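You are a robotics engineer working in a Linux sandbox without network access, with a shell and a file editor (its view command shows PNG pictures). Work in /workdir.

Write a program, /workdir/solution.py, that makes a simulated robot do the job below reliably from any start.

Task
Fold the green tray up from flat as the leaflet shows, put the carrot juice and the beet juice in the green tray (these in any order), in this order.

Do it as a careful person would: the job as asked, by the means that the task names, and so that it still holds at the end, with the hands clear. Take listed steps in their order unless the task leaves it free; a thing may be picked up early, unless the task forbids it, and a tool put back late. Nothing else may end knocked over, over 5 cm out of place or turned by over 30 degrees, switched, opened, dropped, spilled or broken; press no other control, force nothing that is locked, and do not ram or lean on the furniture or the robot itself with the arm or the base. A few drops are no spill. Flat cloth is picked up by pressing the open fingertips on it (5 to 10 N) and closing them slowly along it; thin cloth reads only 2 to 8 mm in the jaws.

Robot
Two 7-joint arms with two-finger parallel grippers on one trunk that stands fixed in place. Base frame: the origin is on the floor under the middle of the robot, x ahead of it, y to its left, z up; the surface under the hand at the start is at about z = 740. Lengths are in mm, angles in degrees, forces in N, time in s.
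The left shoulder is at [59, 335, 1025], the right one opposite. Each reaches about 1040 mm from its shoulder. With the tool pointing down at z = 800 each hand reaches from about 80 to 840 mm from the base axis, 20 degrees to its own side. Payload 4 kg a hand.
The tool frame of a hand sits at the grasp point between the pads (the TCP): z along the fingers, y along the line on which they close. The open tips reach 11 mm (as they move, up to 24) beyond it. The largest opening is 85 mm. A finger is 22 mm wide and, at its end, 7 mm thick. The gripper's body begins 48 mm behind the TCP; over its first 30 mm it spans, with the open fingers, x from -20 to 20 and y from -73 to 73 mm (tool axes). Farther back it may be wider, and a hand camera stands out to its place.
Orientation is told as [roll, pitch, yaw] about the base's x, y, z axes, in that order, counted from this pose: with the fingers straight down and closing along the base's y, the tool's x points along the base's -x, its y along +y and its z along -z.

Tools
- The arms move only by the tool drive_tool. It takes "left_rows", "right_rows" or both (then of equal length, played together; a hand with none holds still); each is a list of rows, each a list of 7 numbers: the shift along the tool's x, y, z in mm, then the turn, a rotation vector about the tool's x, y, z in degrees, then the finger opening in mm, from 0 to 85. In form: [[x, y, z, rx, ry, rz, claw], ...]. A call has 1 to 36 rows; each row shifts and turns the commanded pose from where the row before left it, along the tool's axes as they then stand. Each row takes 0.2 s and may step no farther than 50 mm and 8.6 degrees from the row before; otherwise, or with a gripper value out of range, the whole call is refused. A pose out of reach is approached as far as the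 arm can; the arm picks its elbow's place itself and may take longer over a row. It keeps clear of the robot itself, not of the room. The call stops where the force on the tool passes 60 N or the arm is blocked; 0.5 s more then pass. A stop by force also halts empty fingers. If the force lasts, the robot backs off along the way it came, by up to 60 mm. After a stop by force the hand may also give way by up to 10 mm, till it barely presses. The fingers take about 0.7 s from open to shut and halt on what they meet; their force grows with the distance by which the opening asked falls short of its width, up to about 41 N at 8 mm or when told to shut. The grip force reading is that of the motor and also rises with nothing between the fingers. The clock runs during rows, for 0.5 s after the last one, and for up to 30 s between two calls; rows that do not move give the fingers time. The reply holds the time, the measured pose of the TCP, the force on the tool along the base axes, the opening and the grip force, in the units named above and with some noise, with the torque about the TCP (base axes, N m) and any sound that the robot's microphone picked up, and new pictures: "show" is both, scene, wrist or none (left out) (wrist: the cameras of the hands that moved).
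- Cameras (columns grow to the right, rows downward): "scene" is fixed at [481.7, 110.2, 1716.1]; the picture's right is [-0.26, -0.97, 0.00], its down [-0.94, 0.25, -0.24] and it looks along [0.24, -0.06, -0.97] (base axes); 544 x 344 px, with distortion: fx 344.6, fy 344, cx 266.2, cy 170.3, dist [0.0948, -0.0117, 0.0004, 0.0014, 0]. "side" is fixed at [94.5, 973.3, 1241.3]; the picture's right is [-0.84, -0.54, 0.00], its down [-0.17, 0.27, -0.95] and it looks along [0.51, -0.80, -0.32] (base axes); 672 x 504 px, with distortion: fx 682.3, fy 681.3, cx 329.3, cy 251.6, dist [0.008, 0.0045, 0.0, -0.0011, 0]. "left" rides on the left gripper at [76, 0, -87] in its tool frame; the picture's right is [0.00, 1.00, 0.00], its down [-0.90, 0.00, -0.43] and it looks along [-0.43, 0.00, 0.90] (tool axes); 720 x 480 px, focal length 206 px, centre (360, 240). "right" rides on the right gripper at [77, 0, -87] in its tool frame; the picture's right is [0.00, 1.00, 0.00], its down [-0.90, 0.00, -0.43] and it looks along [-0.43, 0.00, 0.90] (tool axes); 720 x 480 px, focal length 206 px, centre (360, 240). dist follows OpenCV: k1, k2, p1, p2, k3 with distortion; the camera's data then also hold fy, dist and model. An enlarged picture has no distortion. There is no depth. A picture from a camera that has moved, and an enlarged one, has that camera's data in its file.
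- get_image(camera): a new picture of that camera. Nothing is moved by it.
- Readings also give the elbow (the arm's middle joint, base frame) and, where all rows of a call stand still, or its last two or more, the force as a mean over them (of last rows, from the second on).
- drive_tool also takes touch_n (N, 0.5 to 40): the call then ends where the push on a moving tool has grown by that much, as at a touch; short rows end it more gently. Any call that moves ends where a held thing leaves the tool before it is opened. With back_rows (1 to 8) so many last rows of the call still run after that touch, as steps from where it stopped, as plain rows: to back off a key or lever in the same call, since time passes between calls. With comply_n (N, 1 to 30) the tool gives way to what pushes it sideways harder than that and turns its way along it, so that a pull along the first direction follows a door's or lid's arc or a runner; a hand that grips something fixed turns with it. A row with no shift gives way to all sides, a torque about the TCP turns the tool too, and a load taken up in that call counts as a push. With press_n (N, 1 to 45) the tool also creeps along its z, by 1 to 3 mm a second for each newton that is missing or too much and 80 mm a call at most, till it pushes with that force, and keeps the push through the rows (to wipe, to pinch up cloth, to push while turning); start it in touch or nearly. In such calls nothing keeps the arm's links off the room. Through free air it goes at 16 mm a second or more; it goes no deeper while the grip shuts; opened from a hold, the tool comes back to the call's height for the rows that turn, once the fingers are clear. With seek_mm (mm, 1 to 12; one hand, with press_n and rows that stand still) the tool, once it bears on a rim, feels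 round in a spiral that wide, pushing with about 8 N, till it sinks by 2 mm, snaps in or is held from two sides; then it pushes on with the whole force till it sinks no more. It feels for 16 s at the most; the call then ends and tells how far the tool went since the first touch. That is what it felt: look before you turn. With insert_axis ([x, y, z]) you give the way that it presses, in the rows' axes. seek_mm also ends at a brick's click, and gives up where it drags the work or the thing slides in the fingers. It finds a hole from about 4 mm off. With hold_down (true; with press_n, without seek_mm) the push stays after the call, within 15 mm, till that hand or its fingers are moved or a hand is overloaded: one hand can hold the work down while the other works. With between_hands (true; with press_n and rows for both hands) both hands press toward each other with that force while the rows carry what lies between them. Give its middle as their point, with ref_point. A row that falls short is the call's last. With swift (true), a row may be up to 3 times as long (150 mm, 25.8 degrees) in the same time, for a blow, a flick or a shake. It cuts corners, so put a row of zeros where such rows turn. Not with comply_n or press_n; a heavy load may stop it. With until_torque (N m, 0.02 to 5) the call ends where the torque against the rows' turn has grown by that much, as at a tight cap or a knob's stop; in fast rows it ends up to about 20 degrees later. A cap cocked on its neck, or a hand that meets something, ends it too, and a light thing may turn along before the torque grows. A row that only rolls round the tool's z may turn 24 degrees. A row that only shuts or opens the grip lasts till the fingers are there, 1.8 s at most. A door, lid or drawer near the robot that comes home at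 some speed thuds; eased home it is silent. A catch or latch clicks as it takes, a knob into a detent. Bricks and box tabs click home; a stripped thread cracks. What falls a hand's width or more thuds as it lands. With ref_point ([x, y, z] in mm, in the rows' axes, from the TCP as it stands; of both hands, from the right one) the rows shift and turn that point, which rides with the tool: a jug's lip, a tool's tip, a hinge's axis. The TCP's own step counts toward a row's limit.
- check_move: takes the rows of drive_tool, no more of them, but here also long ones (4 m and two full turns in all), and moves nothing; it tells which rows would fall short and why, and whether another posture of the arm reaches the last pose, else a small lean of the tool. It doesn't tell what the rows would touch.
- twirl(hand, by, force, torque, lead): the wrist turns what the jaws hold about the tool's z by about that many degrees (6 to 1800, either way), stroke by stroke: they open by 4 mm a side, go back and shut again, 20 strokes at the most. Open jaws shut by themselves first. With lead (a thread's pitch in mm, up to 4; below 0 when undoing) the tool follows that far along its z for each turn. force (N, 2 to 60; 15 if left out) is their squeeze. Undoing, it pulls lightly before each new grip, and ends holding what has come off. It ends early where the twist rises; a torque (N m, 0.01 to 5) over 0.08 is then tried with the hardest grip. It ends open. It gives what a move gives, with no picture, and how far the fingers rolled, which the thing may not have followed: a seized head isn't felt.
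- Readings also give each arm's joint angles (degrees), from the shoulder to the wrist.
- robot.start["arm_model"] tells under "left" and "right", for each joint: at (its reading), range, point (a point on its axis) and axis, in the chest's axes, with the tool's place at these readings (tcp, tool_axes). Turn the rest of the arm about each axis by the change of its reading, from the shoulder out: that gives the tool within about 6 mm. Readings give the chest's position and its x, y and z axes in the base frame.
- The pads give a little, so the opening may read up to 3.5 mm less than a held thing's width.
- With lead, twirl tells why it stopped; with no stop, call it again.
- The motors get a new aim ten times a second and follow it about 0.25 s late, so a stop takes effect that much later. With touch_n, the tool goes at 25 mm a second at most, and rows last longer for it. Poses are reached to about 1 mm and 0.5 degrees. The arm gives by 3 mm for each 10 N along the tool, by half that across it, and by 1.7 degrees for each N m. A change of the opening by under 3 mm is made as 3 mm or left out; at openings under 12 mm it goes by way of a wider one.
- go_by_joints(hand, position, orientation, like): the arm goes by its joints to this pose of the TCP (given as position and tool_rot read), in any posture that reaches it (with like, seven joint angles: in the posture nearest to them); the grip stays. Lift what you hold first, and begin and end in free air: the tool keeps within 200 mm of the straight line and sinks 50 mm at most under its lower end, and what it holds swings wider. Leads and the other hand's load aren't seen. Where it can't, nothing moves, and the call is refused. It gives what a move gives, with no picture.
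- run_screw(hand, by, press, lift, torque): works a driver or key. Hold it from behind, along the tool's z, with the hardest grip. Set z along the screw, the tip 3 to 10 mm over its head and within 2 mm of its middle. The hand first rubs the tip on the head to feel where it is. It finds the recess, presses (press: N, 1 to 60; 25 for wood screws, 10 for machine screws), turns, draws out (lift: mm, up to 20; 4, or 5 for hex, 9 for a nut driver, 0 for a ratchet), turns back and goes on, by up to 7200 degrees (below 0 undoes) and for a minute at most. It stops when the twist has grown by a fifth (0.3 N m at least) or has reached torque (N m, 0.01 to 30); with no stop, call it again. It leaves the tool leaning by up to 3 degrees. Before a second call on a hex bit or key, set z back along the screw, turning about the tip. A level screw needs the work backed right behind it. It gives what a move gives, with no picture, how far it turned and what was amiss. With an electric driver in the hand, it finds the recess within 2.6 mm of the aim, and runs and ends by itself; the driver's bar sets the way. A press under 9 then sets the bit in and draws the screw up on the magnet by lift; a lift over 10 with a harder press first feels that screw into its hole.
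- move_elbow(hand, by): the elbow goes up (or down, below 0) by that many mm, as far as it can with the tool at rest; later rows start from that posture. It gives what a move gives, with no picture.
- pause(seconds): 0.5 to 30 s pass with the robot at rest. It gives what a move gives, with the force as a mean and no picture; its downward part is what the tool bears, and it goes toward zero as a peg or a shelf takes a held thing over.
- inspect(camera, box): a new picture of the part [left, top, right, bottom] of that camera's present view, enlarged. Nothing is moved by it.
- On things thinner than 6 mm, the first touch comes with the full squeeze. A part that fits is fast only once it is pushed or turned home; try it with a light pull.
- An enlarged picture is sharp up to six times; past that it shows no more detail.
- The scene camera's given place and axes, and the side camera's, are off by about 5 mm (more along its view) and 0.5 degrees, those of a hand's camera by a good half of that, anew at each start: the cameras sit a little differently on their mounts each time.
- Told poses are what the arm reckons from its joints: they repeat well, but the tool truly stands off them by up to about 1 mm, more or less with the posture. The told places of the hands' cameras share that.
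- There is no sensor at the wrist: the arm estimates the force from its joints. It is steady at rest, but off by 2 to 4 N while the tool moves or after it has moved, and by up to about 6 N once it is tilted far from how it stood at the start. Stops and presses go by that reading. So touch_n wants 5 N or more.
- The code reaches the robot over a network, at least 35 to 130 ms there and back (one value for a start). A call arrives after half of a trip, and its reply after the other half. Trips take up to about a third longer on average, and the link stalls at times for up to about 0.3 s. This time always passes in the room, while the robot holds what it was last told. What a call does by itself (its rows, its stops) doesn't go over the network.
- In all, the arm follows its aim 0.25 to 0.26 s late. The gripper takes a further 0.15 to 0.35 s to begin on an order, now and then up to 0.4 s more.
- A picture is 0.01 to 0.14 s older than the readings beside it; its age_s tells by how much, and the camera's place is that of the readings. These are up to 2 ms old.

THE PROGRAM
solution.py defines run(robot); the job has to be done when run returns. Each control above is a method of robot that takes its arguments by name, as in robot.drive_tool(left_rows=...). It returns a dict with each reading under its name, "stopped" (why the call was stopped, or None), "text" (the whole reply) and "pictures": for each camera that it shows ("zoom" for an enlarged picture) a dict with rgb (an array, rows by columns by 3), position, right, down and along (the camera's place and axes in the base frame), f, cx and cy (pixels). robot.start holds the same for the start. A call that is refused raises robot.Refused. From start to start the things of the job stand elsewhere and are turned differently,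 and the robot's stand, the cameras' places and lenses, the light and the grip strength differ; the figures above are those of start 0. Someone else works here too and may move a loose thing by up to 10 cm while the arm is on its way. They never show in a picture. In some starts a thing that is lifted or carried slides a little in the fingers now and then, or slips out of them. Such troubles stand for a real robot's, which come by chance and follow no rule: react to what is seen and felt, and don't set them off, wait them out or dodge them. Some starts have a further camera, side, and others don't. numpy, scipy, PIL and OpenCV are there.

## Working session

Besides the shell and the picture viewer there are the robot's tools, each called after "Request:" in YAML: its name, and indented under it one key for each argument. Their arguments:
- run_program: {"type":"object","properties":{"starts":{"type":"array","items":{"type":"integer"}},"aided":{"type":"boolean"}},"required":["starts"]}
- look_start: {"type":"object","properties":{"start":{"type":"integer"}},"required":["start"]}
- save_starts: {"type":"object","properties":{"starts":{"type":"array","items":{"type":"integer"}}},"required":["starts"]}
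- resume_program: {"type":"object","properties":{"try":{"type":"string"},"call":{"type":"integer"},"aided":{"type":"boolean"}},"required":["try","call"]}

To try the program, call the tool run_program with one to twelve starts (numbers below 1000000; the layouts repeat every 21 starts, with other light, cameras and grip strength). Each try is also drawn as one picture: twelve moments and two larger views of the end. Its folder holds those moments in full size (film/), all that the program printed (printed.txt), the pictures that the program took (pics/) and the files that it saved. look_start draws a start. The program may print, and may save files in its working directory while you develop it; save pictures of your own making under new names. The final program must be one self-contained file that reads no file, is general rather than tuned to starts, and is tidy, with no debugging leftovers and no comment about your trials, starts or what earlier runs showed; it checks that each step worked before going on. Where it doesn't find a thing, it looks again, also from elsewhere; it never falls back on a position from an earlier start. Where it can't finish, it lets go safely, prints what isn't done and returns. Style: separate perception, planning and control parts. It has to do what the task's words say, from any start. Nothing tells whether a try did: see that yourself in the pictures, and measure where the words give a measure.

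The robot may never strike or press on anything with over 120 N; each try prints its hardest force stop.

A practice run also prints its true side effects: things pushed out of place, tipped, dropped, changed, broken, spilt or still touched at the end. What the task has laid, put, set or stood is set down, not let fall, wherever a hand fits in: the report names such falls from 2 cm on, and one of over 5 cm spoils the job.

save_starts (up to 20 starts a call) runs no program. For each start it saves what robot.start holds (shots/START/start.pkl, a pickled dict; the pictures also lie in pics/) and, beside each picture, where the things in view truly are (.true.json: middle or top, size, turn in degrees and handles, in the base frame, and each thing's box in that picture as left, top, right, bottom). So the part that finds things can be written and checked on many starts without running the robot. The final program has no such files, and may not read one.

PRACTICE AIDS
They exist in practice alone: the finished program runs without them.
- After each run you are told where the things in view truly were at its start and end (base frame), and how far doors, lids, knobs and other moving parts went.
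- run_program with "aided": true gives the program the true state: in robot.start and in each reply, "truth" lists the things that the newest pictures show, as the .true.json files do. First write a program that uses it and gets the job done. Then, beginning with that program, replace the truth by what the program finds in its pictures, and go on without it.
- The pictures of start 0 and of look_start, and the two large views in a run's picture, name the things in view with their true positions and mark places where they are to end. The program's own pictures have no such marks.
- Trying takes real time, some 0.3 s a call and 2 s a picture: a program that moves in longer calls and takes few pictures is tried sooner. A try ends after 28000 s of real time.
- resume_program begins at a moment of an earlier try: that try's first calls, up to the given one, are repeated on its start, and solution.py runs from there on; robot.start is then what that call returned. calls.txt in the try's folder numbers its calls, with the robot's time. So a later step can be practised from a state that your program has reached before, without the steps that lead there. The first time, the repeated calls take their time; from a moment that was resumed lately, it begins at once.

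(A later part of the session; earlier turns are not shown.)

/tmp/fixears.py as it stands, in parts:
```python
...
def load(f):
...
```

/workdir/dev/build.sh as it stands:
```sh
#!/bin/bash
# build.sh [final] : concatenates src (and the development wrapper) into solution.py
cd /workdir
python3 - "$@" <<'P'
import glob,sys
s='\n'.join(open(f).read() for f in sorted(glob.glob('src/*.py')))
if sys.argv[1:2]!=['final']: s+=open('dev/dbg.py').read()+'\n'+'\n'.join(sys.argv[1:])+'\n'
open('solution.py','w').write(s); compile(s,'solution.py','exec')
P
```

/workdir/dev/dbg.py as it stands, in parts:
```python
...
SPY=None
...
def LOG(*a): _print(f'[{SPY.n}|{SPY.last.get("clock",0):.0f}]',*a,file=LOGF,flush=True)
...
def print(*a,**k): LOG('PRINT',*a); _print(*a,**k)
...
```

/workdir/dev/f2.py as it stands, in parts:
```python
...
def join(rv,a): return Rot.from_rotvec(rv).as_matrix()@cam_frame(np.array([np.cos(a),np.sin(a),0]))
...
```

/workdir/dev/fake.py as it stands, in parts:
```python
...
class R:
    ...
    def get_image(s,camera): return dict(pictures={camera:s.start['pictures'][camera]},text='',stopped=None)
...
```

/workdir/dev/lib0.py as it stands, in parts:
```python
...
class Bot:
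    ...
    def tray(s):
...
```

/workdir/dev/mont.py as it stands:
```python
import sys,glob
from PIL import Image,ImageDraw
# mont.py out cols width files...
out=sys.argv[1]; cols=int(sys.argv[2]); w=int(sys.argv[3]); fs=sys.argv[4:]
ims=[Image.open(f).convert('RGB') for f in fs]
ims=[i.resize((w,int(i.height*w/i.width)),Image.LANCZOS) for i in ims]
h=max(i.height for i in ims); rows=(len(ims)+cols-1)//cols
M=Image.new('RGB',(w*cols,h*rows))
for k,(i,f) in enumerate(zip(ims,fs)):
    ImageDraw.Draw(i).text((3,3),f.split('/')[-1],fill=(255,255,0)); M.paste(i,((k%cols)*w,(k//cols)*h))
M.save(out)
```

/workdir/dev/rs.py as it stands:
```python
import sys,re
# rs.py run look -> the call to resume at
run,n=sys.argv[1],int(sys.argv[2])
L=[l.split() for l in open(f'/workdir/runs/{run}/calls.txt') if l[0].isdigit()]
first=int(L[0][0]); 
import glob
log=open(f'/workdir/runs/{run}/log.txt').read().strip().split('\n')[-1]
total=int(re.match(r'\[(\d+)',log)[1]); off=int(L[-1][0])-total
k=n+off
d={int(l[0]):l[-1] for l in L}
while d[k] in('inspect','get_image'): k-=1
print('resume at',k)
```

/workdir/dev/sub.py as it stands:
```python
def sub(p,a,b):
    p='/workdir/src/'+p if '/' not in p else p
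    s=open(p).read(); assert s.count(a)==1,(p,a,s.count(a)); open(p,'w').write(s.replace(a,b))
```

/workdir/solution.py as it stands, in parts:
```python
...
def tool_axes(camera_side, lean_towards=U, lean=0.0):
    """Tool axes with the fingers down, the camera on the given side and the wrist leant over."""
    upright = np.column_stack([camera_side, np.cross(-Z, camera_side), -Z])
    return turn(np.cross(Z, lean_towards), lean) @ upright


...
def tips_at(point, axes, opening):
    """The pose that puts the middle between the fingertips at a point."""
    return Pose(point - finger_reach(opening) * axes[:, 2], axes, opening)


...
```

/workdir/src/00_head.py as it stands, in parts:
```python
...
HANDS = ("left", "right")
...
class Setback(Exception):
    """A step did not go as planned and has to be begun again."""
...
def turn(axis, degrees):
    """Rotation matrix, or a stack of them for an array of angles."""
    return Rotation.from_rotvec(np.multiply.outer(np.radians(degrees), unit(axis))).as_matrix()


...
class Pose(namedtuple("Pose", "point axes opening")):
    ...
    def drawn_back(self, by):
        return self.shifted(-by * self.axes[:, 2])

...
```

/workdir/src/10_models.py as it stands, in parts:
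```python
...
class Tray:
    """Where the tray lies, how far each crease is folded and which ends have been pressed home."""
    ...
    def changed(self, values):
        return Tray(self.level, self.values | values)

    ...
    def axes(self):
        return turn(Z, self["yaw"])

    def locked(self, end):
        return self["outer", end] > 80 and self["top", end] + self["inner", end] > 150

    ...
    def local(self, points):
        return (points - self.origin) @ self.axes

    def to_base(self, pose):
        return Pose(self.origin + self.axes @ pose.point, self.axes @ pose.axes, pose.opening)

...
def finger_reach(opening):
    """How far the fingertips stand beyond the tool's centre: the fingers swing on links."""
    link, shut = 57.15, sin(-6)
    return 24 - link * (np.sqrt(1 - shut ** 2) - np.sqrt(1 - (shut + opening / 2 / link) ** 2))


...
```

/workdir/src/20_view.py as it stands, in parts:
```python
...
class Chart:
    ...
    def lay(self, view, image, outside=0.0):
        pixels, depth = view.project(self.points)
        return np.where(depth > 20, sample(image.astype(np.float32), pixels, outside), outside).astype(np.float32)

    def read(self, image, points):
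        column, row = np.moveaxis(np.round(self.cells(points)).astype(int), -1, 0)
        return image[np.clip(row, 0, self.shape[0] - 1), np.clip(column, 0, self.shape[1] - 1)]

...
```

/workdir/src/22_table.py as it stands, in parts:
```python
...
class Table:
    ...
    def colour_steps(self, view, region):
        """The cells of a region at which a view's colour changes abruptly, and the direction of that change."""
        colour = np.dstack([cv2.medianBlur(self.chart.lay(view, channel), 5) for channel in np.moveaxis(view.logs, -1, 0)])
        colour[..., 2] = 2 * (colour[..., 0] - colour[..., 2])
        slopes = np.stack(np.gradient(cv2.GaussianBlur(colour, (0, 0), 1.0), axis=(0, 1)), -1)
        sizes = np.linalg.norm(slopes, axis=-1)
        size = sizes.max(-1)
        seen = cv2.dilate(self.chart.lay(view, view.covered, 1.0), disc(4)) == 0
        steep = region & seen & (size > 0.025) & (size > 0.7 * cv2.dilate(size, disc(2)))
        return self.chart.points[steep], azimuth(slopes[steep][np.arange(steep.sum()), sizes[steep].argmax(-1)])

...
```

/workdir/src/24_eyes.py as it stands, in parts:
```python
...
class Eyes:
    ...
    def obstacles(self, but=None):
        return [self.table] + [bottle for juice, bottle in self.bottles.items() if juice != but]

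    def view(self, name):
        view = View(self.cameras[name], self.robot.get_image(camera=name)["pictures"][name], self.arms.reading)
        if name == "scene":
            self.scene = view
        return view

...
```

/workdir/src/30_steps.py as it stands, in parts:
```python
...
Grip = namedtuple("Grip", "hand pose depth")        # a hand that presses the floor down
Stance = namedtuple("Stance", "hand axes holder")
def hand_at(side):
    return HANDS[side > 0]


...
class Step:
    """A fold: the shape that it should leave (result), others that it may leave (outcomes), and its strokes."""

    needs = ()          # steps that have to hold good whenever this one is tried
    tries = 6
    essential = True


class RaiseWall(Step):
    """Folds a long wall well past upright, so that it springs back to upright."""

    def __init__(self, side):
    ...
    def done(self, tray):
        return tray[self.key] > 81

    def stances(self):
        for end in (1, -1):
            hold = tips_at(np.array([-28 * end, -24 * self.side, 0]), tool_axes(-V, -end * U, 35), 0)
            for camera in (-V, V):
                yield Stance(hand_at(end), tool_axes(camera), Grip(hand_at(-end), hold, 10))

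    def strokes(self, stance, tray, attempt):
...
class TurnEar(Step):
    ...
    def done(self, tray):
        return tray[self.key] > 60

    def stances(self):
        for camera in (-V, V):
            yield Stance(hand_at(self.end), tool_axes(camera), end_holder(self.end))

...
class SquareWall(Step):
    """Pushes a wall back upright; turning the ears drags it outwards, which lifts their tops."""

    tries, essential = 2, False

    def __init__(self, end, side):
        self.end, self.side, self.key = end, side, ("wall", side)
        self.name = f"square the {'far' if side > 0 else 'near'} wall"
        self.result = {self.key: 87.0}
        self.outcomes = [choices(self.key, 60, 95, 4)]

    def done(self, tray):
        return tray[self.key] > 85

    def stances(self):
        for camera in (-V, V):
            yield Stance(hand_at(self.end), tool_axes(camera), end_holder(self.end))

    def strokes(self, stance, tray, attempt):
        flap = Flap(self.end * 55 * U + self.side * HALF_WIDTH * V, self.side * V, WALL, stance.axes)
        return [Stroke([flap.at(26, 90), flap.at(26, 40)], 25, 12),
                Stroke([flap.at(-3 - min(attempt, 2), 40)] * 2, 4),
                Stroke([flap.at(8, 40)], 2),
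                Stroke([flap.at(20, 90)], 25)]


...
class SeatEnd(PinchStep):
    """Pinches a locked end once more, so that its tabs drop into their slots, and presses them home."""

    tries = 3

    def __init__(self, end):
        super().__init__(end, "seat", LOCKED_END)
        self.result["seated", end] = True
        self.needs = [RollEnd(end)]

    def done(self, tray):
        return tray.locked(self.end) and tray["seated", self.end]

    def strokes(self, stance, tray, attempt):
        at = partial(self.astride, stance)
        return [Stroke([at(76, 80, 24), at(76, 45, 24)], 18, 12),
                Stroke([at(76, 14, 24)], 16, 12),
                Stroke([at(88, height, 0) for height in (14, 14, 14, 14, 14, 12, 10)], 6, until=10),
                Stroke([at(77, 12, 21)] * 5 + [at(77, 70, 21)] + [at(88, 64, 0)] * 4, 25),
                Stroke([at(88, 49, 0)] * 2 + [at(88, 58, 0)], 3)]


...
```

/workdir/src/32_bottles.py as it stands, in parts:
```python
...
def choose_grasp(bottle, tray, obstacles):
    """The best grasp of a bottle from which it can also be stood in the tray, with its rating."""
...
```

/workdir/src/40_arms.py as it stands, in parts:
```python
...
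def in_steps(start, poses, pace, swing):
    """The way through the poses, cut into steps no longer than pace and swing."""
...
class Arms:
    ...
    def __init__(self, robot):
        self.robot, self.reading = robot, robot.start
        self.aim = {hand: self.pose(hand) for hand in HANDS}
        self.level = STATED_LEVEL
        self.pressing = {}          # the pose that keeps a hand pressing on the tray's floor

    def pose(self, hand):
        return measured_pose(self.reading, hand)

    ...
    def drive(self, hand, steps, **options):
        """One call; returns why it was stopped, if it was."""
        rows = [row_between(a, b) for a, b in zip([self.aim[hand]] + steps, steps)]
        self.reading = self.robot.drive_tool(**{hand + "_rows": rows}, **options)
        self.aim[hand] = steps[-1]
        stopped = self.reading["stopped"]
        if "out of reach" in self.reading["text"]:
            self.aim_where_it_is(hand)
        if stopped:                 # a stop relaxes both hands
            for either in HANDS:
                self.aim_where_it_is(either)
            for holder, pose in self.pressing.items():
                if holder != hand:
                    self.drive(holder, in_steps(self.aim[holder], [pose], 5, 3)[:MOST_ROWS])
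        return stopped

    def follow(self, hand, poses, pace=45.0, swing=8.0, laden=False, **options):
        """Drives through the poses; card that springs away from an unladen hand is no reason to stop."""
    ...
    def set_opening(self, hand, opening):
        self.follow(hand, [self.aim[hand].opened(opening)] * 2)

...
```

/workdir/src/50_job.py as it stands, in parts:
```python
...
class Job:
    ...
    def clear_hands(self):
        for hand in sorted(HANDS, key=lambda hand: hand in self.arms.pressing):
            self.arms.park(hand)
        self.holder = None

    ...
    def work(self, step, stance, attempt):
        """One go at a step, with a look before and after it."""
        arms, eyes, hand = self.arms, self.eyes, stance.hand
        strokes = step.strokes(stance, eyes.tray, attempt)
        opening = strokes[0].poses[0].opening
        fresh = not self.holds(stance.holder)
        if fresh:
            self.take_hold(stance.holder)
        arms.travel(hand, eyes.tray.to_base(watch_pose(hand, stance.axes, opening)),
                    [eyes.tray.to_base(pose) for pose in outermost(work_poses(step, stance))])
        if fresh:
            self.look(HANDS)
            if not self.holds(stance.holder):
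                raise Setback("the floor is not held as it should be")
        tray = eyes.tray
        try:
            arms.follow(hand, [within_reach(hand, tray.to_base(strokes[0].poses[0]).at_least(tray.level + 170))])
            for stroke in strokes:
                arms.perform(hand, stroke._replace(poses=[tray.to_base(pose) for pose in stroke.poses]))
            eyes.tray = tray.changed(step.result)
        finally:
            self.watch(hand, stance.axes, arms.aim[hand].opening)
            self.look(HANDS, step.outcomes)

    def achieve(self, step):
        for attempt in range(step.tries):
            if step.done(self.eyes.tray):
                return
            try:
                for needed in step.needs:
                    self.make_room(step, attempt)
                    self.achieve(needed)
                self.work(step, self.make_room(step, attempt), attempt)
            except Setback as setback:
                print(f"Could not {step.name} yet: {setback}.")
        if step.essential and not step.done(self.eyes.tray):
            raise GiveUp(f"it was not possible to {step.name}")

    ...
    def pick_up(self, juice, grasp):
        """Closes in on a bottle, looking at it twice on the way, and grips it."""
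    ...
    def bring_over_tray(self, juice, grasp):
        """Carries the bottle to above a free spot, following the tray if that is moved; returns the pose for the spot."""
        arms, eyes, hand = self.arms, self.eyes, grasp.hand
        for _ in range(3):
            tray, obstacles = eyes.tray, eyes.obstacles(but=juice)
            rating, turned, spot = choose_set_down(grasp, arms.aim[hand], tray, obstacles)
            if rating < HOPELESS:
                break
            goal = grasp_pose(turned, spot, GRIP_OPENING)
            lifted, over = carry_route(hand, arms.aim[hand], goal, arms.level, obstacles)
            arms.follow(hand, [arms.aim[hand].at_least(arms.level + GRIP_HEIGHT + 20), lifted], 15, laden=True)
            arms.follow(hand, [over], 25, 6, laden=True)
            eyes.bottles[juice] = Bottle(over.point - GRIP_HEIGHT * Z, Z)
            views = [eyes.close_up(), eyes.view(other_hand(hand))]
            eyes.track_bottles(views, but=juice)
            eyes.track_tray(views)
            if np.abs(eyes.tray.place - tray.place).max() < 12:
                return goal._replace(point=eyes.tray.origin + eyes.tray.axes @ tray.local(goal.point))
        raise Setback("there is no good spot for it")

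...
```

```bash
cd /workdir; sed -n 3,60p runs/043_start57/log.txt | cut -c1-130 | sed -n '1,2p;16,36p'; ls runs/043_start57/pics | grep png | tail -22 | tr '\n' ' '
```

```text
[3|87] raise the near wall l [ 0 -1]  m13
[14|103]     [27 24  4] op0 g19 F [ 1 -2  0] [-0.9, -0.5, -0.5] 
[48|126]     [ -24 -117   -1] op20 g0 F [-1 -6  2] [-5.8, -3.9, 16.5] 
[50|128]     [ -23 -117    2] op20 g0 F [-1 -4  0] [-5.8, -3.9, 16.5]  FW=3
[52|128]     [ -24 -117    4] op20 g0 F [-1 -4 -1] [-5.7, -3.8, 16.5]  FW=6
[54|129]     [ -23 -116    9] op20 g0 F [ 0 -5 -1] [-5.6, -3.8, 16.5]  FW=11
[56|131]     [ -23 -112   16] op20 g0 F [ 1 -1  0] [-5.6, -3.7, 16.5]  FW=0
[58|132]     [ -24 -110   22] op20 g0 F [ 2 -1 -1] [-5.7, -3.9, 16.6] 
[60|132]     [ -24 -109   24] op20 g0 F [ 1 -1 -2] [-5.6, -3.8, 16.5] 
[62|134]     [ -24 -103   33] op20 g0 F [ 1 -1 -2] [-5.6, -3.8, 16.5] 
[64|135]     [-24 -97  36] op20 g0 F [ 1 -1 -1] [-5.6, -3.8, 16.4] 
[66|136]     [-23 -91  39] op20 g0 F [ 1 -1 -1] [-5.5, -3.7, 16.4] 
[68|137]     [-24 -83  40] op20 g0 F [ 1 -1 -1] [-5.6, -3.8, 16.4] 
[70|138]     [-24 -75  40] op20 g0 F [1 0 0] [-5.5, -3.7, 16.4] 
[72|139]     [-23 -67  38] op20 g0 F [1 0 0] [-5.5, -3.7, 16.4] 
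[74|140]     [-24 -60  42] op20 g0 F [ 0 -1  0] [-5.5, -3.7, 16.3] 
[76|141]     [-23 -46  38] op20 g0 F [ 1 -2  0] [-5.4, -3.6, 16.2] 
[78|142]     [-24 -35  29] op20 g0 F [ 0 -2  0] [-5.5, -3.7, 16.4] 
[80|143]     [-23 -28  17] op20 g0 F [ 0 -1  0] [-5.5, -3.8, 16.5] 
[82|144]     [-23 -27  10] op20 g0 F [ 0 -1  0] [-5.4, -3.6, 16.2] 
[84|145]     [-23 -25   2] op20 g0 F [ 0 -1  0] [-5.3, -3.5, 16.0] 
[86|146]     [-23 -25   2] op20 g1 F [-1 -3  4] [-5.2, -3.6, 16.1] 
[88|147]     [-23 -28  17] op20 g0 F [ 0  0 -1] [-5.4, -3.6, 16.3] 
148_left.png 151_left.png 153_left.png 155_left.png 157_left.png 159_left.png 161_left.png 163_left.png 165_left.png 168_left.png 170_left.png 172_left.png 174_left.png 176_left.png 178_left.png 180_left.png 182_left.png 185_left.png 187_left.png 190_zoom.png 191_left.png 192_scene.png 
```

```bash
cd /workdir; sed -n 46,60p runs/042_start57/calls.txt | tr '\n' ';'; cat > dev/e_over.py <<'P'
def survey(s):
    d=pickle.load(open('/workdir/runs/042_start57/look_049_tray.pkl','rb')); t=Tray(d['level'],d['tray']); a=s.arms; s.eyes.tray=t
    step=s.steps[0]; st=list(step.stances())[2]; h=st.hand
    strokes=step.strokes(st,t,0); k=strokes[-5]; a.aim[h]=t.to_base(strokes[-6].poses[-1])
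    steps=in_steps(a.aim[h],[t.to_base(p) for p in k.poses],k.pace,8); LOG(len(steps))
    for i,j in ((0,15),(15,17),(17,19),(19,20),(20,21),(21,22),(22,24)):
        a.drive(h,steps[i:j]); q=a.pose(h); r=a.reading; SPY.get_image(camera='side' if 'side' in SPY.start.get('pictures',{}) and 0 else 'right'); T=SPY.truth
        LOG(j,t.local(q.point+q.axes[:,2]*finger_reach(q.opening)),r['left_force'],r['right_force'],r['right_position'],T.get('green tray front wall',{}).get('now'),r['left_elbow'],r['right_elbow'])
    SPY.get_image(camera='scene'); SPY.get_image(camera='left')
    raise SystemExit
Job.survey=survey
P
dev/build.sh "$(cat dev/e_over.py)"
```

```text
46 85.7 s go_by_joints;47 86.8 s drive_tool;48 86.9 s inspect;49 87.0 s get_image;50 89.5 s drive_tool;51 91.5 s drive_tool;52 93.6 s drive_tool;53 94.8 s drive_tool;54 97.8 s drive_tool;55 98.9 s drive_tool;56 100.9 s drive_tool;57 105.7 s drive_tool;58 106.9 s drive_tool;59 109.4 s drive_tool;60 111.1 s drive_tool;
```

Request:
resume_program:
  try: "042_start57"
  call: 56
  aided: true

```text
start 57: the program ran to its end; ended at 118 s after 16 calls; force stops 0; side effects: none; picture: runs/044_start57/film.png
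truly, at the start (base frame, mm): green tray middle [667.0, -54.0, 741.0], turned -99.0 degrees; carrot juice middle [908.0, 96.0, 806.0], turned -71.0 degrees; green tray inside top [671.0, -54.0, 742.0], turned -99.0 degrees; beet juice middle [894.0, -10.0, 806.0], turned 97.0 degrees; green tray right front ear middle [569.0, -152.0, 741.0], turned to -0.0 degrees (shut 90.0, open 0.0); green tray left front ear middle [606.0, 71.0, 741.0], turned to -0.0 degrees (shut 90.0, open 0.0); green tray right inner wall middle [639.0, -225.0, 741.0], turned to -0.0 degrees (shut 90.0, open 0.0); green tray right wall top middle [643.0, -197.0, 741.0], turned to -0.0 degrees (shut 90.0, open 0.0); green tray left inner wall middle [695.0, 117.0, 741.0], turned to -0.0 degrees (shut 90.0, open 0.0); green tray right outer wall middle [648.0, -169.0, 741.0], turned to 0.0 degrees (shut 90.0, open 0.0); green tray left wall top middle [691.0, 90.0, 741.0], turned to -0.0 degrees (shut 90.0, open 0.0); green tray left outer wall middle [686.0, 62.0, 741.0], turned to 0.0 degrees (shut 90.0, open 0.0); juicing bowl middle [690.0, -379.0, 776.0], turned 0.0 degrees; green tray front wall middle [586.0, -40.0, 741.0], turned to -0.0 degrees (shut 90.0, open 0.0); green tray right back ear middle [728.0, -178.0, 741.0], turned to 0.0 degrees (shut 90.0, open 0.0); wiper cage middle [625.0, -513.0, 765.0], turned -90.0 degrees
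truly, at the end (base frame, mm): green tray middle [606.0, 33.0, 741.0], turned -101.0 degrees; carrot juice middle [908.0, 96.0, 806.0], turned -71.0 degrees; green tray inside top [610.0, 32.0, 742.0], turned -101.0 degrees; beet juice middle [894.0, -10.0, 806.0], turned 97.0 degrees; green tray left front ear middle [556.0, 154.0, 763.0], turned to -32.5 degrees (shut 90.0, open 0.0); green tray right inner wall middle [573.0, -137.0, 741.0], turned to -0.0 degrees (shut 90.0, open 0.0); wiper cage middle [625.0, -513.0, 765.0], turned -90.0 degrees; green tray right front ear middle [514.0, -60.0, 763.0], turned to -32.5 degrees (shut 90.0, open 0.0); green tray left inner wall middle [640.0, 202.0, 741.0], turned to 0.0 degrees (shut 90.0, open 0.0); juicing bowl middle [690.0, -379.0, 776.0], turned 0.0 degrees; green tray right wall top middle [578.0, -110.0, 741.0], turned to -0.0 degrees (shut 90.0, open 0.0); green tray left wall top middle [634.0, 175.0, 741.0], turned to 0.0 degrees (shut 90.0, open 0.0); green tray left outer wall middle [629.0, 147.0, 741.0], turned to 0.0 degrees (shut 90.0, open 0.0); green tray right outer wall middle [583.0, -82.0, 741.0], turned to 0.0 degrees (shut 90.0, open 0.0); green tray front wall middle [548.0, 44.0, 767.0], turned to 82.1 degrees (shut 90.0, open 0.0); green tray right back ear middle [663.0, -94.0, 741.0], turned to 0.0 degrees (shut 90.0, open 0.0)
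truly, parts that move: green tray right front ear turns from 90 (shut) to 0 (open) degrees: -0 at the start, -57.2 to -0 on the way, -32.5 at the end; green tray left front ear turns from 90 (shut) to 0 (open) degrees: -0 at the start, -57.2 to 0.1 on the way, -32.5 at the end; green tray right inner wall turns from 90 (shut) to 0 (open) degrees: -0 at the start, -0 to -0 on the way, -0 at the end; green tray right wall top turns from 90 (shut) to 0 (open) degrees: -0 at the start, -0 to -0 on the way, -0 at the end; green tray left inner wall turns from 90 (shut) to 0 (open) degrees: -0 at the start, -0 to -0 on the way, 0 at the end; green tray right outer wall turns from 90 (shut) to 0 (open) degrees: 0 at the start, 0 to 0 on the way, 0 at the end; green tray left wall top turns from 90 (shut) to 0 (open) degrees: -0 at the start, -0 to -0 on the way, 0 at the end; green tray left outer wall turns from 90 (shut) to 0 (open) degrees: 0 at the start, 0 to 0 on the way, 0 at the end
Stopped: the rows must be a list of 1 to 36 entries.
Not done: raise the near wall; raise the far wall; turn in the near right ear; turn in the far right ear; turn in the near left ear; turn in the far left ear; square the near wall; square the far wall; raise the left end; lock the left end; seat the left end; square the near wall; square the far wall; raise the right end; lock the right end; seat the right end; put the carrot juice in the tray; put the beet juice in the tray.
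```

```bash
cd /workdir; cut -c1-200 runs/044_start57/log.txt; ls runs/044_start57/pics | grep png | tail -4; python3 dev/mont.py m.png 3 500 $(ls runs/044_start57/pics/*.png | tail -3)
```

```text
[0|101] 21
[2|104] 15 [-25.9 -50.5  39.1] [-4.0, -0.2, 1.4] [-4.0, -3.0, 17.3] [623.2, -14.2, 762.7] 107.8 [402.9, 292.0, 1266.1] [435.1, -389.1, 1205.8]
[4|106] 17 [-25.8 -37.7  32.6] [-2.8, -0.3, 1.7] [-4.0, -3.0, 17.2] [623.2, -14.2, 762.7] 128.4 [409.0, 288.1, 1256.3] [436.0, -389.0, 1205.2]
[6|106] 19 [-26.1 -30.   24.7] [-5.7, 1.1, 5.9] [-3.6, -2.9, 16.8] [623.2, -14.2, 762.7] 144.2 [415.0, 285.0, 1246.9] [436.0, -389.0, 1205.2]
[8|107] 20 [-25.9 -27.4  20.9] [-8.7, 2.6, 10.2] [-3.4, -2.8, 16.7] [623.2, -14.3, 762.8] 150.5 [417.1, 283.1, 1243.1] [436.0, -389.0, 1205.2]
[10|108] 21 [-25.7 -24.7  15.9] [-7.2, 1.7, 12.5] [-3.5, -2.8, 16.8] [623.2, -14.3, 762.8] 159.1 [418.0, 282.0, 1239.9] [436.0, -389.0, 1205.2]
[10|108] REFUSED drive_tool the rows must be a list of 1 to 36 entries
[10|108] PRINT Stopped: the rows must be a list of 1 to 36 entries.
[14|118] PRINT Not done: raise the near wall; raise the far wall; turn in the near right ear; turn in the far right ear; turn in the near left ear; turn in the far left ear; square the near wall; squa
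[15|118] end [ 602.3   31.1 -100.6] err[-3.7 -1.9  0.4] FW=0/82 LFE=0/-32 RFE=0/-32 real 26s cpu 1s
082_right.png
084_right.png
086_right.png
093_scene.png
```

View /workdir/m.png

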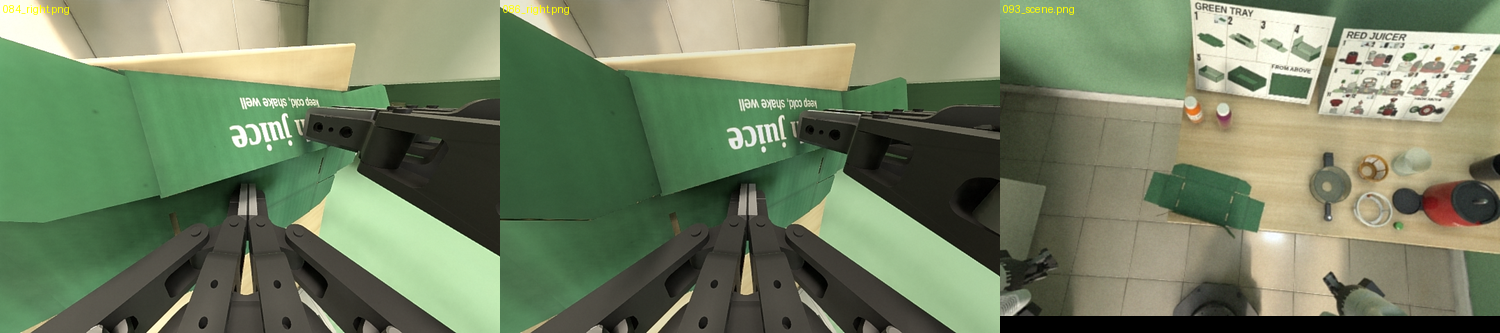

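```bash
cd /workdir; sed -i 's/for i,j in ((0,15).*/for i,j in ((0,21),):/; s/a.drive(h,steps\[i:j\]); q=a.pose(h); r=a.reading;/a.drive(h,steps[i:j]); q=a.pose(h); r=a.reading; LOG(r["text"][:900].replace("\\n"," | "));/' dev/e_over.py; dev/build.sh "$(cat dev/e_over.py)"; python3 - <<'P'
import pickle,numpy as np
for f in ('042_start57/look_049_tray.pkl','042_start57/look_062_tray.pkl','042_start73/look_048_tray.pkl','042_start73/look_061_tray.pkl'):
    r=pickle.load(open('/workdir/runs/'+f,'rb'))['views'][-1][4]
    print(f,*[(h,r[h+'_position'],r[h+'_force'],r[h+'_joint angles']) for h in ('left','right')],sep='\n  ')
P
python3 dev/mont.py m.png 2 600 $(ls runs/042_start57/pics/*_zoom.png | sed -n 6p) $(ls runs/042_start73/pics/*_zoom.png | sed -n 6p)
```

```text
042_start57/look_049_tray.pkl
  ('left', [669.0, 89.7, 951.3], [-1.5, 0.8, -1.6], [10.6, 58.9, -42.0, 36.7, 34.9, 92.0, 156.5])
  ('right', [620.5, -14.2, 762.6], [-7.3, -4.2, 19.1], [-7.8, 65.1, -42.9, 84.3, 12.4, 24.6, 150.2])
042_start57/look_062_tray.pkl
  ('left', [670.1, 91.6, 947.8], [-2.4, -0.9, -1.0], [10.6, 59.2, -41.1, 36.3, 34.1, 92.0, 157.1])
  ('right', [623.1, -15.3, 762.7], [-3.4, -3.3, 16.9], [-7.9, 65.0, -42.8, 84.7, 12.9, 23.6, 149.8])
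042_start73/look_048_tray.pkl
  ('left', [606.8, 123.6, 763.2], [-6.6, 1.9, 23.3], [-23.1, 65.7, -48.1, 90.2, 16.5, 28.6, 157.5])
  ('right', [645.9, 14.4, 950.3], [1.7, -0.1, -0.3], [25.6, 62.7, -28.1, 23.1, 24.9, 96.7, 153.3])
042_start73/look_061_tray.pkl
  ('left', [609.2, 124.7, 763.1], [-2.7, 0.6, 24.3], [-23.4, 65.9, -48.4, 90.0, 16.8, 28.5, 157.3])
  ('right', [645.4, 13.5, 948.5], [0.8, 0.0, -1.7], [25.7, 62.7, -27.1, 23.1, 24.0, 96.7, 153.6])
```

Request:
resume_program:
  try: "042_start57"
  call: 56
  aided: true

```text
start 57: the program ran to its end; ended at 106 s after 5 calls; force stops 0; side effects: gift is still touched; gift front is still touched; picture: runs/045_start57/film.png
truly, at the start (base frame, mm): green tray middle [667.0, -54.0, 741.0], turned -99.0 degrees; carrot juice middle [908.0, 96.0, 806.0], turned -71.0 degrees; green tray inside top [671.0, -54.0, 742.0], turned -99.0 degrees; beet juice middle [894.0, -10.0, 806.0], turned 97.0 degrees; green tray right front ear middle [569.0, -152.0, 741.0], turned to -0.0 degrees (shut 90.0, open 0.0); green tray left front ear middle [606.0, 71.0, 741.0], turned to -0.0 degrees (shut 90.0, open 0.0); green tray right inner wall middle [639.0, -225.0, 741.0], turned to -0.0 degrees (shut 90.0, open 0.0); green tray right wall top middle [643.0, -197.0, 741.0], turned to -0.0 degrees (shut 90.0, open 0.0); green tray left inner wall middle [695.0, 117.0, 741.0], turned to -0.0 degrees (shut 90.0, open 0.0); green tray right outer wall middle [648.0, -169.0, 741.0], turned to 0.0 degrees (shut 90.0, open 0.0); green tray left wall top middle [691.0, 90.0, 741.0], turned to -0.0 degrees (shut 90.0, open 0.0); green tray left outer wall middle [686.0, 62.0, 741.0], turned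 to 0.0 degrees (shut 90.0, open 0.0); juicing bowl middle [690.0, -379.0, 776.0], turned 0.0 degrees; green tray front wall middle [586.0, -40.0, 741.0], turned to -0.0 degrees (shut 90.0, open 0.0); green tray right back ear middle [728.0, -178.0, 741.0], turned to 0.0 degrees (shut 90.0, open 0.0); wiper cage middle [625.0, -513.0, 765.0], turned -90.0 degrees
truly, at the end (base frame, mm): green tray middle [608.0, 33.0, 741.0], turned -101.0 degrees; carrot juice middle [908.0, 96.0, 806.0], turned -71.0 degrees; green tray inside top [611.0, 32.0, 742.0], turned -101.0 degrees; beet juice middle [894.0, -10.0, 806.0], turned 97.0 degrees; green tray front wall middle [576.0, 39.0, 751.0], turned to 157.1 degrees (shut 90.0, open 0.0); green tray back wall middle [688.0, 17.0, 741.0], turned to 0.2 degrees (shut 90.0, open 0.0); green tray right outer wall middle [585.0, -82.0, 741.0], turned to 0.0 degrees (shut 90.0, open 0.0); green tray left front ear middle [588.0, 143.0, 767.0], turned to -48.3 degrees (shut 90.0, open 0.0); green tray right front ear middle [547.0, -62.0, 767.0], turned to -48.3 degrees (shut 90.0, open 0.0); green tray right back ear middle [665.0, -93.0, 741.0], turned to 0.0 degrees (shut 90.0, open 0.0); green tray right wall top middle [579.0, -110.0, 741.0], turned to -0.0 degrees (shut 90.0, open 0.0); green tray left outer wall middle [630.0, 148.0, 741.0], turned to -0.0 degrees (shut 90.0, open 0.0); green tray left wall top middle [636.0, 175.0, 741.0], turned to 0.0 degrees (shut 90.0, open 0.0); green tray right inner wall middle [574.0, -137.0, 741.0], turned to -0.0 degrees (shut 90.0, open 0.0); green tray left back ear middle [708.0, 128.0, 741.0], turned to 0.0 degrees (shut 90.0, open 0.0); green tray left inner wall middle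 [641.0, 203.0, 741.0], turned to 0.0 degrees (shut 90.0, open 0.0)
truly, parts that move: green tray right front ear turns from 90 (shut) to 0 (open) degrees: -0 at the start, -48.3 to -0 on the way, -48.3 at the end; green tray left front ear turns from 90 (shut) to 0 (open) degrees: -0 at the start, -48.3 to 0.1 on the way, -48.3 at the end; green tray right inner wall turns from 90 (shut) to 0 (open) degrees: -0 at the start, -0 to -0 on the way, -0 at the end; green tray right wall top turns from 90 (shut) to 0 (open) degrees: -0 at the start, -0 to -0 on the way, -0 at the end; green tray left inner wall turns from 90 (shut) to 0 (open) degrees: -0 at the start, -0 to -0 on the way, 0 at the end; green tray right outer wall turns from 90 (shut) to 0 (open) degrees: 0 at the start, 0 to 0 on the way, 0 at the end; green tray left wall top turns from 90 (shut) to 0 (open) degrees: -0 at the start, -0 to -0 on the way, 0 at the end; green tray left outer wall turns from 90 (shut) to 0 (open) degrees: 0 at the start, 0 to 0 on the way, -0 at the end
```

```bash
cd /workdir; cut -c1-1000 runs/045_start57/log.txt; python3 dev/mont.py m.png 3 500 $(ls runs/045_start57/pics/*.png | tail -4 | head -3)
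```

```text
[0|101] 21
[1|106] clock: 105.6 | left_position: [581.1, 60.8, 783.6] | left_tool_rot: [0.1, 0.1, -10.8] | left_force: [-13.0, 3.6, 18.8] | left_ft_torque: [0.22, 0.01, 0.07] | left_opening: 20.8 | left_grasp_force: 1.6 | left_joint angles: [8.7, 59.5, -39.2, 72.6, 38.5, 61.0, 138.5] | left_elbow: [416.9, 282.0, 1242.1] | right_position: [623.2, -14.2, 762.7] | right_tool_rot: [35.5, -0.8, -10.7] | right_force: [-3.0, -2.5, 16.1] | right_ft_torque: [0.12, -0.33, -0.06] | right_opening: 0.0 | right_grasp_force: 19.7 | right_joint angles: [-7.8, 65.2, -42.8, 84.2, 12.5, 24.1, 150.2] | right_elbow: [436.0, -388.9, 1205.1] | left joints allow a turn about the tool's z of: [50.0, -360.0] | chest position: [-1.1, 0.1, 1025.1] | chest axes: [[1.0, 0.0, 0.001], [0.0, 1.0, 0.0], [-0.001, 0.0, 1.0]]
[2|106] 21 [-25.4 -26.4  19.2] [-13.0, 3.6, 18.8] [-3.0, -2.5, 16.1] [623.2, -14.2, 762.7] 153.7 [416.9, 282.0, 1242.1] [436.0, -388.9, 1205.1]
[5|106] end [ 602.3   31.1 -100.6] err[-5.7 -1.9  0.4] FW=0/157 LFE=0/-46 RFE=0/-46 real 11s cpu 1s
```

View /workdir/m.png

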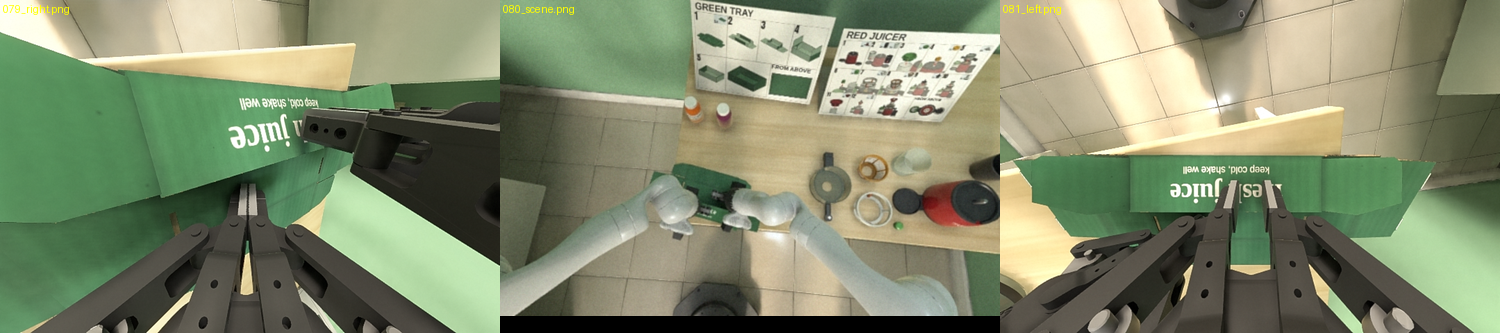

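```bash
cd /workdir; python3 - <<'P'
exec(open('/workdir/dev/ld.py').read())
for run in sorted(glob.glob('runs/042_*')+glob.glob('runs/037_*')):
    fs=sorted(glob.glob(run+'/look_*_tray.pkl')); ds=[pickle.load(open(f,'rb')) for f in fs[:14]]; out=[]
    for a,b in zip(ds,ds[1:]):
        o=b.get('outcomes')
        if o and list(o[0][0])[0][0]=='wall' and len(o)==3:
            ca,cb=(np.array(x['truth']['green tray']['centre'][:2]) for x in (a,b)); r=a['views'][-1][4]; r2=b['views'][-1][4]
            out.append(f"{np.linalg.norm(cb-ca):.0f}mm F{max(r[h+'_force'][2] for h in HANDS):.0f}>{max(r2[h+'_force'][2] for h in HANDS):.0f}")
    print(run[5:],out[:3],end=' ; ')
P
```

```text
037_start43 ['5mm F21>20', '1mm F22>22'] ; 037_start45 ['1mm F23>22', '0mm F22>22', '1mm F22>22'] ; 037_start46 ['2mm F28>31', '1mm F30>33'] ; 037_start47 ['4mm F17>17', '0mm F20>21'] ; 037_start48 ['1mm F25>24', '2mm F24>24', '0mm F21>20'] ; 037_start49 ['4mm F19>18', '2mm F17>16'] ; 037_start52 ['2mm F25>24', '1mm F22>22'] ; 037_start53 ['5mm F25>25', '1mm F23>23'] ; 037_start55 ['4mm F24>21', '1mm F20>23'] ; 037_start56 ['2mm F25>24', '1mm F27>26'] ; 037_start57 [] ; 037_start59 ['4mm F19>21', '1mm F23>23'] ; 042_start45 ['3mm F24>26', '2mm F21>22'] ; 042_start57 ['10mm F19>17', '1mm F17>18', '1mm F20>20'] ; 042_start60 ['3mm F27>27', '2mm F21>26'] ; 042_start62 ['3mm F22>23', '1mm F23>23'] ; 042_start64 ['5mm F25>24', '1mm F22>22'] ; 042_start69 ['3mm F26>30', '1mm F23>27'] ; 042_start70 ['3mm F26>28', '3mm F21>21'] ; 042_start73 ['7mm F23>24', '1mm F24>25', '1mm F17>17'] ; 042_start76 ['2mm F28>26', '0mm F28>28'] ; 042_start77 ['5mm F25>26', '1mm F27>26'] ; 
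```

```bash
cd /workdir; python3 - <<'P'
exec(open('/workdir/dev/sub.py').read())
sub('30_steps.py','''        for end in (1, -1):
            hold = tips_at(np.array([-28 * end, -24 * self.side, 0]), tool_axes(-V, -end * U, 35), 0)
            for camera in (-V, V):
                yield Stance(hand_at(end), tool_axes(camera), Grip(hand_at(-end), hold, 10))
''','''        across = 34 if self.side < 0 else -26       # clear of this wall's ears, and of the near wall once it stands
        for end in (1, -1):
            hold = tips_at(np.array([-28 * end, across, 0]), tool_axes(-V, -end * U, 35), 0)
            for camera in (-V, V):
                yield Stance(hand_at(end), tool_axes(camera), Grip(hand_at(-end), hold, 13))
''')
P
dev/build.sh final; awk 'length>120{print FILENAME": "FNR": "length}' src/*.py
python3 - <<'P'
import ast,re
src=open('/workdir/solution.py').read(); tree=ast.parse(src)
names=[]
for n in ast.walk(tree):
    if isinstance(n,(ast.FunctionDef,ast.ClassDef)): names.append(n.name)
for n in tree.body:
    if isinstance(n,ast.Assign):
        for t in ast.walk(n.targets[0]):
            if isinstance(t,ast.Name): names.append(t.id)
print([n for n in set(names) if len(re.findall(r'\b'+n+r'\b',src))<2])
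for f in ast.walk(tree):
    if isinstance(f,ast.FunctionDef):
        st={n.id for n in ast.walk(f) if isinstance(n,ast.Name) and isinstance(n.ctx,ast.Store)}|{a.arg for a in f.args.args}
        ld={n.id for n in ast.walk(f) if isinstance(n,ast.Name) and isinstance(n.ctx,ast.Load)}
        u=st-ld-{'_','self','cls'}
        if u: print(f.name,u)
P
grep -h "slide" runs/042_*/log.txt | wc -l; grep -c "slide" runs/042_*/log.txt | tr '\n' ' '
```

```text
src/22_table.py: 34: 123
src/50_job.py: 219: 122
['__getitem__', 'run']
strokes {'tray'}
strokes {'tray'}
strokes {'tray'}
strokes {'attempt'}
strokes {'tray', 'attempt'}
15
runs/042_start45/log.txt:1 runs/042_start57/log.txt:3 runs/042_start60/log.txt:1 runs/042_start62/log.txt:1 runs/042_start64/log.txt:1 runs/042_start69/log.txt:1 runs/042_start70/log.txt:1 runs/042_start73/log.txt:4 runs/042_start76/log.txt:1 runs/042_start77/log.txt:1 
```

```bash
cd /workdir; python3 - <<'P'
exec(open('/workdir/dev/sub.py').read())
sub('22_table.py','''        colour = np.dstack([cv2.medianBlur(self.chart.lay(view, channel), 5) for channel in np.moveaxis(view.logs, -1, 0)])
        colour[..., 2] = 2 * (colour[..., 0] - colour[..., 2])
''','''        colour = np.dstack([cv2.medianBlur(self.chart.lay(view, image), 5)
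                            for image in (view.red, view.green, 2 * (view.red - view.blue))])
''')
sub('50_job.py','"""Carries the bottle to above a free spot, following the tray if that is moved; returns the pose for the spot."""','"""Carries the bottle over a free spot, following the tray if that is moved; returns the pose for the spot."""')
P
grep -h "not where\|been moved\|slipped\|left the tool; the commanded pose is now the m" runs/03[3-7]*/printed.txt runs/042*/printed.txt | cut -c1-110 | sort | uniq -c; ls runs/042_start45 | grep _tray | tail -7 | tr '\n' ' '; grep -A1 "seat the right" runs/042_start45/log.txt | cut -c1-80
cat > dev/e_top.py <<'P'
def EDIT(s):
    a=s.arms; e=s.eyes; s.clear_hands(); j='beet'; b=e.bottles[j]
    g=choose_grasp(b,e.tray,e.obstacles(but=j))[1]; s.pick_up(j,g); p=a.aim[g.hand]
    rim=b.foot-24*V; R=turn(U,28)
    a.follow(g.hand,[Pose(rim+R@(p.point-rim)+2*Z,R@p.axes,p.opening)],8,4); a.set_opening(g.hand,85); a.follow(g.hand,[a.aim[g.hand].drawn_back(120)],20)
    a.robot.pause(seconds=6); LOG('toppled')
P
```

```text
      1 Could not put the juice in the tray yet: stopped in row 5 (left hand): the held thing left the tool; the comma
      1 Could not put the juice in the tray yet: stopped in row 6 (left hand): the held thing left the tool; the comma
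      6 Could not survey the table yet: the blank is not where it was.
      1 Could not turn in the far left ear yet: the tray was not where it had been.
      1 The beet juice is not in the tray yet: it is not where it was.
      1 The carrot juice is not in the tray yet: stopped in row 6 (left hand): the held thing left the tool; the comma
look_307_tray.pkl look_319_tray.pkl look_326_tray.pkl look_340_tray.pkl look_350_tray.pkl look_364_tray.pkl look_374_tray.pkl [307|544] seat the right end r [ 0 -1]  m14
[314|558]   TEXT heard: click, click
```

```bash
cd /workdir; for r in runs/042_*; do echo $r $(grep "lock the\|seat the\|heard" $r/log.txt | sed 's/|[0-9]*\]//; s/ the / /; s/ end.*//; s/TEXT heard://; s/\[//' | tr '\n' ';'); done; grep -h heard runs/03[5-9]*/log.txt runs/04[01]*/log.txt | cut -d']' -f2 | sort | uniq -c; grep -i -c "click" runs/041_start52/log.txt
```

```text
runs/042_start45 216 lock left;233 seat left;240 click, click;289 lock right;307 seat right;314 click, click;
runs/042_start57 273 lock left;290 seat left;297 click, click;334 lock right;352 seat right;359 click, click;
runs/042_start60 220 lock left;237 seat left;244 click, click;281 lock right;299 seat right;306 click, click;
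runs/042_start62 250 lock left;267 seat left;274 click, click;323 lock right;341 seat right;348 click, click;
runs/042_start64 229 lock left;246 seat left;253 click, click;302 lock right;320 seat right;327 click, click;
runs/042_start69 231 lock left;248 seat left;255 click, click;292 lock right;310 seat right;317 click, click;
runs/042_start70 220 lock left;237 seat left;244 click, click;280 lock right;298 seat right;306 click, click;
runs/042_start73 260 lock left;277 seat left;285 click, click;345 lock right;363 seat right;370 click, click;
runs/042_start76 219 lock left;238 seat left;245 click, click;293 lock right;311 seat right;318 click, click;
runs/042_start77 209 lock left;227 seat left;234 click, click;271 lock right;291 seat right;299 click, click;
0
```

```bash
cd /workdir; python3 - <<'P'
exec(open('/workdir/dev/sub.py').read())
sub('30_steps.py','''    tries = 6
    essential = True
''','''    tries = 6
    sound = ""          # what has to be heard if it works

    def passable(self, tray):
        """Whether the job can go on once all tries are spent."""
        return self.done(tray)
''')
sub('30_steps.py','''    tries, essential = 2, False
''','''    tries = 2
''')
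sub('30_steps.py','''        return tray[self.key] > 85
''','''        return tray[self.key] > 85

    def passable(self, tray):
        return True
''')
sub('30_steps.py','''    tries = 3

''','''    tries, sound = 3, "click"

''')
sub('30_steps.py','''        return tray.locked(self.end) and tray["seated", self.end]
''','''        return tray.locked(self.end) and tray["seated", self.end]

    def passable(self, tray):
        return tray.locked(self.end)
''')
sub('40_arms.py','''        self.pressing = {}          # the pose that keeps a hand pressing on the tray's floor
''','''        self.pressing = {}          # the pose that keeps a hand pressing on the tray's floor
        self.heard = ""
''')
sub('40_arms.py','''        stopped = self.reading["stopped"]
''','''        self.heard += "".join(re.findall(r"heard:(.*)", self.reading["text"]))
        stopped = self.reading["stopped"]
''')
sub('50_job.py','''        tray = eyes.tray
        try:
            arms.follow(hand, [within_reach''','''        tray, arms.heard = eyes.tray, ""
        try:
            arms.follow(hand, [within_reach''')
sub('50_job.py','''            eyes.tray = tray.changed(step.result)
''','''            if step.sound not in arms.heard:
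                raise Setback(f"no {step.sound} was heard")
            eyes.tray = tray.changed(step.result)
''')
sub('50_job.py','if step.essential and not step.done(self.eyes.tray):','if not step.passable(self.eyes.tray):')
P
python3 dev/rs.py 042_start45 319; dev/build.sh "RESUME=('042_start45/look_319_tray.pkl',16)" "$(cat dev/e_top.py)"
```

```text
resume at 316
```

Request:
resume_program:
  try: "042_start45"
  call: 316
  aided: true

```text
start 45: the program ran to its end; ended at 1102 s after 229 calls; force stops 0; side effects: none; picture: runs/046_start45/film.png
truly, at the start (base frame, mm): green tray middle [623.0, 99.0, 741.0], turned 95.0 degrees; carrot juice middle [794.0, 194.0, 806.0], turned -31.0 degrees; green tray inside top [619.0, 99.0, 742.0], turned 95.0 degrees; beet juice middle [860.0, 27.0, 806.0], turned 107.0 degrees; green tray right inner wall middle [608.0, 272.0, 741.0], turned to -0.0 degrees (shut 90.0, open 0.0); juicing bowl middle [640.0, -229.0, 776.0], turned 0.0 degrees; green tray right wall top middle [611.0, 244.0, 741.0], turned to -0.0 degrees (shut 90.0, open 0.0); green tray right back ear middle [533.0, 205.0, 741.0], turned to -0.0 degrees (shut 90.0, open 0.0); green tray right outer wall middle [613.0, 216.0, 741.0], turned to 0.0 degrees (shut 90.0, open 0.0); wiper cage middle [575.0, -363.0, 765.0], turned -90.0 degrees; green tray left inner wall middle [637.0, -73.0, 741.0], turned to -0.0 degrees (shut 90.0, open 0.0); green tray left back ear middle [552.0, -20.0, 741.0], turned to 0.0 degrees (shut 90.0, open 0.0); green tray left wall top middle [635.0, -46.0, 741.0], turned to -0.0 degrees (shut 90.0, open 0.0); green tray right front ear middle [694.0, 218.0, 741.0], turned to -0.0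 degrees (shut 90.0, open 0.0); green tray left outer wall middle [633.0, -17.0, 741.0], turned to 0.0 degrees (shut 90.0, open 0.0); cone strainer middle [706.0, -362.0, 768.0], turned -90.0 degrees
truly, at the end (base frame, mm): green tray middle [554.0, 78.0, 741.0], turned 90.0 degrees; carrot juice middle [553.0, 127.0, 808.0], turned -37.0 degrees; green tray inside top [550.0, 78.0, 742.0], turned 90.0 degrees; beet juice middle [817.0, -37.0, 765.0], turned 149.0 degrees; wiper cage middle [575.0, -363.0, 765.0], turned -90.0 degrees; green tray right wall top middle [554.0, 167.0, 793.0], turned to 88.5 degrees (shut 90.0, open 0.0); green tray right back ear middle [522.0, 167.0, 765.0], turned to 89.5 degrees (shut 90.0, open 0.0); green tray right outer wall middle [554.0, 169.0, 767.0], turned to 89.5 degrees (shut 90.0, open 0.0); green tray right inner wall middle [554.0, 164.0, 768.0], turned to 90.7 degrees (shut 90.0, open 0.0); green tray right front ear middle [586.0, 167.0, 766.0], turned to 89.5 degrees (shut 90.0, open 0.0); green tray back wall middle [498.0, 78.0, 767.0], turned to 90.7 degrees (shut 90.0, open 0.0); juicing bowl middle [640.0, -229.0, 776.0], turned 0.0 degrees; cone strainer middle [706.0, -362.0, 768.0], turned -90.0 degrees; motor base middle [615.0, -602.0, 822.0], turned -90.0 degrees; green tray front wall middle [610.0, 79.0, 767.0], turned to 89.4 degrees (shut 90.0, open 0.0); green tray left wall top middle [555.0, -10.0, 793.0], turned to 88.3 degrees (shut 90.0, open 0.0)
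truly, parts that move: green tray right inner wall turns from 90 (shut) to 0 (open) degrees: -0 at the start, -0 to 105.8 on the way, 90.7 at the end; green tray right wall top turns from 90 (shut) to 0 (open) degrees: -0 at the start, -0 to 103.4 on the way, 88.5 at the end; green tray right back ear turns from 90 (shut) to 0 (open) degrees: -0 at the start, -75.7 to 163.3 on the way, 89.5 at the end; green tray right outer wall turns from 90 (shut) to 0 (open) degrees: 0 at the start, 0 to 90.5 on the way, 89.5 at the end; green tray left inner wall turns from 90 (shut) to 0 (open) degrees: -0 at the start, -0 to 107.7 on the way, 90.9 at the end; green tray left back ear turns from 90 (shut) to 0 (open) degrees: 0 at the start, -75.7 to 169.7 on the way, 89.5 at the end; green tray left wall top turns from 90 (shut) to 0 (open) degrees: -0 at the start, -0 to 103.4 on the way, 88.3 at the end; green tray right front ear turns from 90 (shut) to 0 (open) degrees: -0 at the start, -75.2 to 162.9 on the way, 89.5 at the end
Could not put the juice in the tray yet: something is in the way under it.
Could not put the juice in the tray yet: something is in the way under it.
Could not put the juice in the tray yet: something is in the way under it.
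Could not put the juice in the tray yet: something is in the way under it.
Could not put the juice in the tray yet: it is not where it was.
Could not put the juice in the tray yet: it is not where it was.
Could not put the juice in the tray yet: it is not where it was.
Could not put the juice in the tray yet: it is not where it was.
Could not put the juice in the tray yet: it is not where it was.
Not done: put the beet juice in the tray.
```

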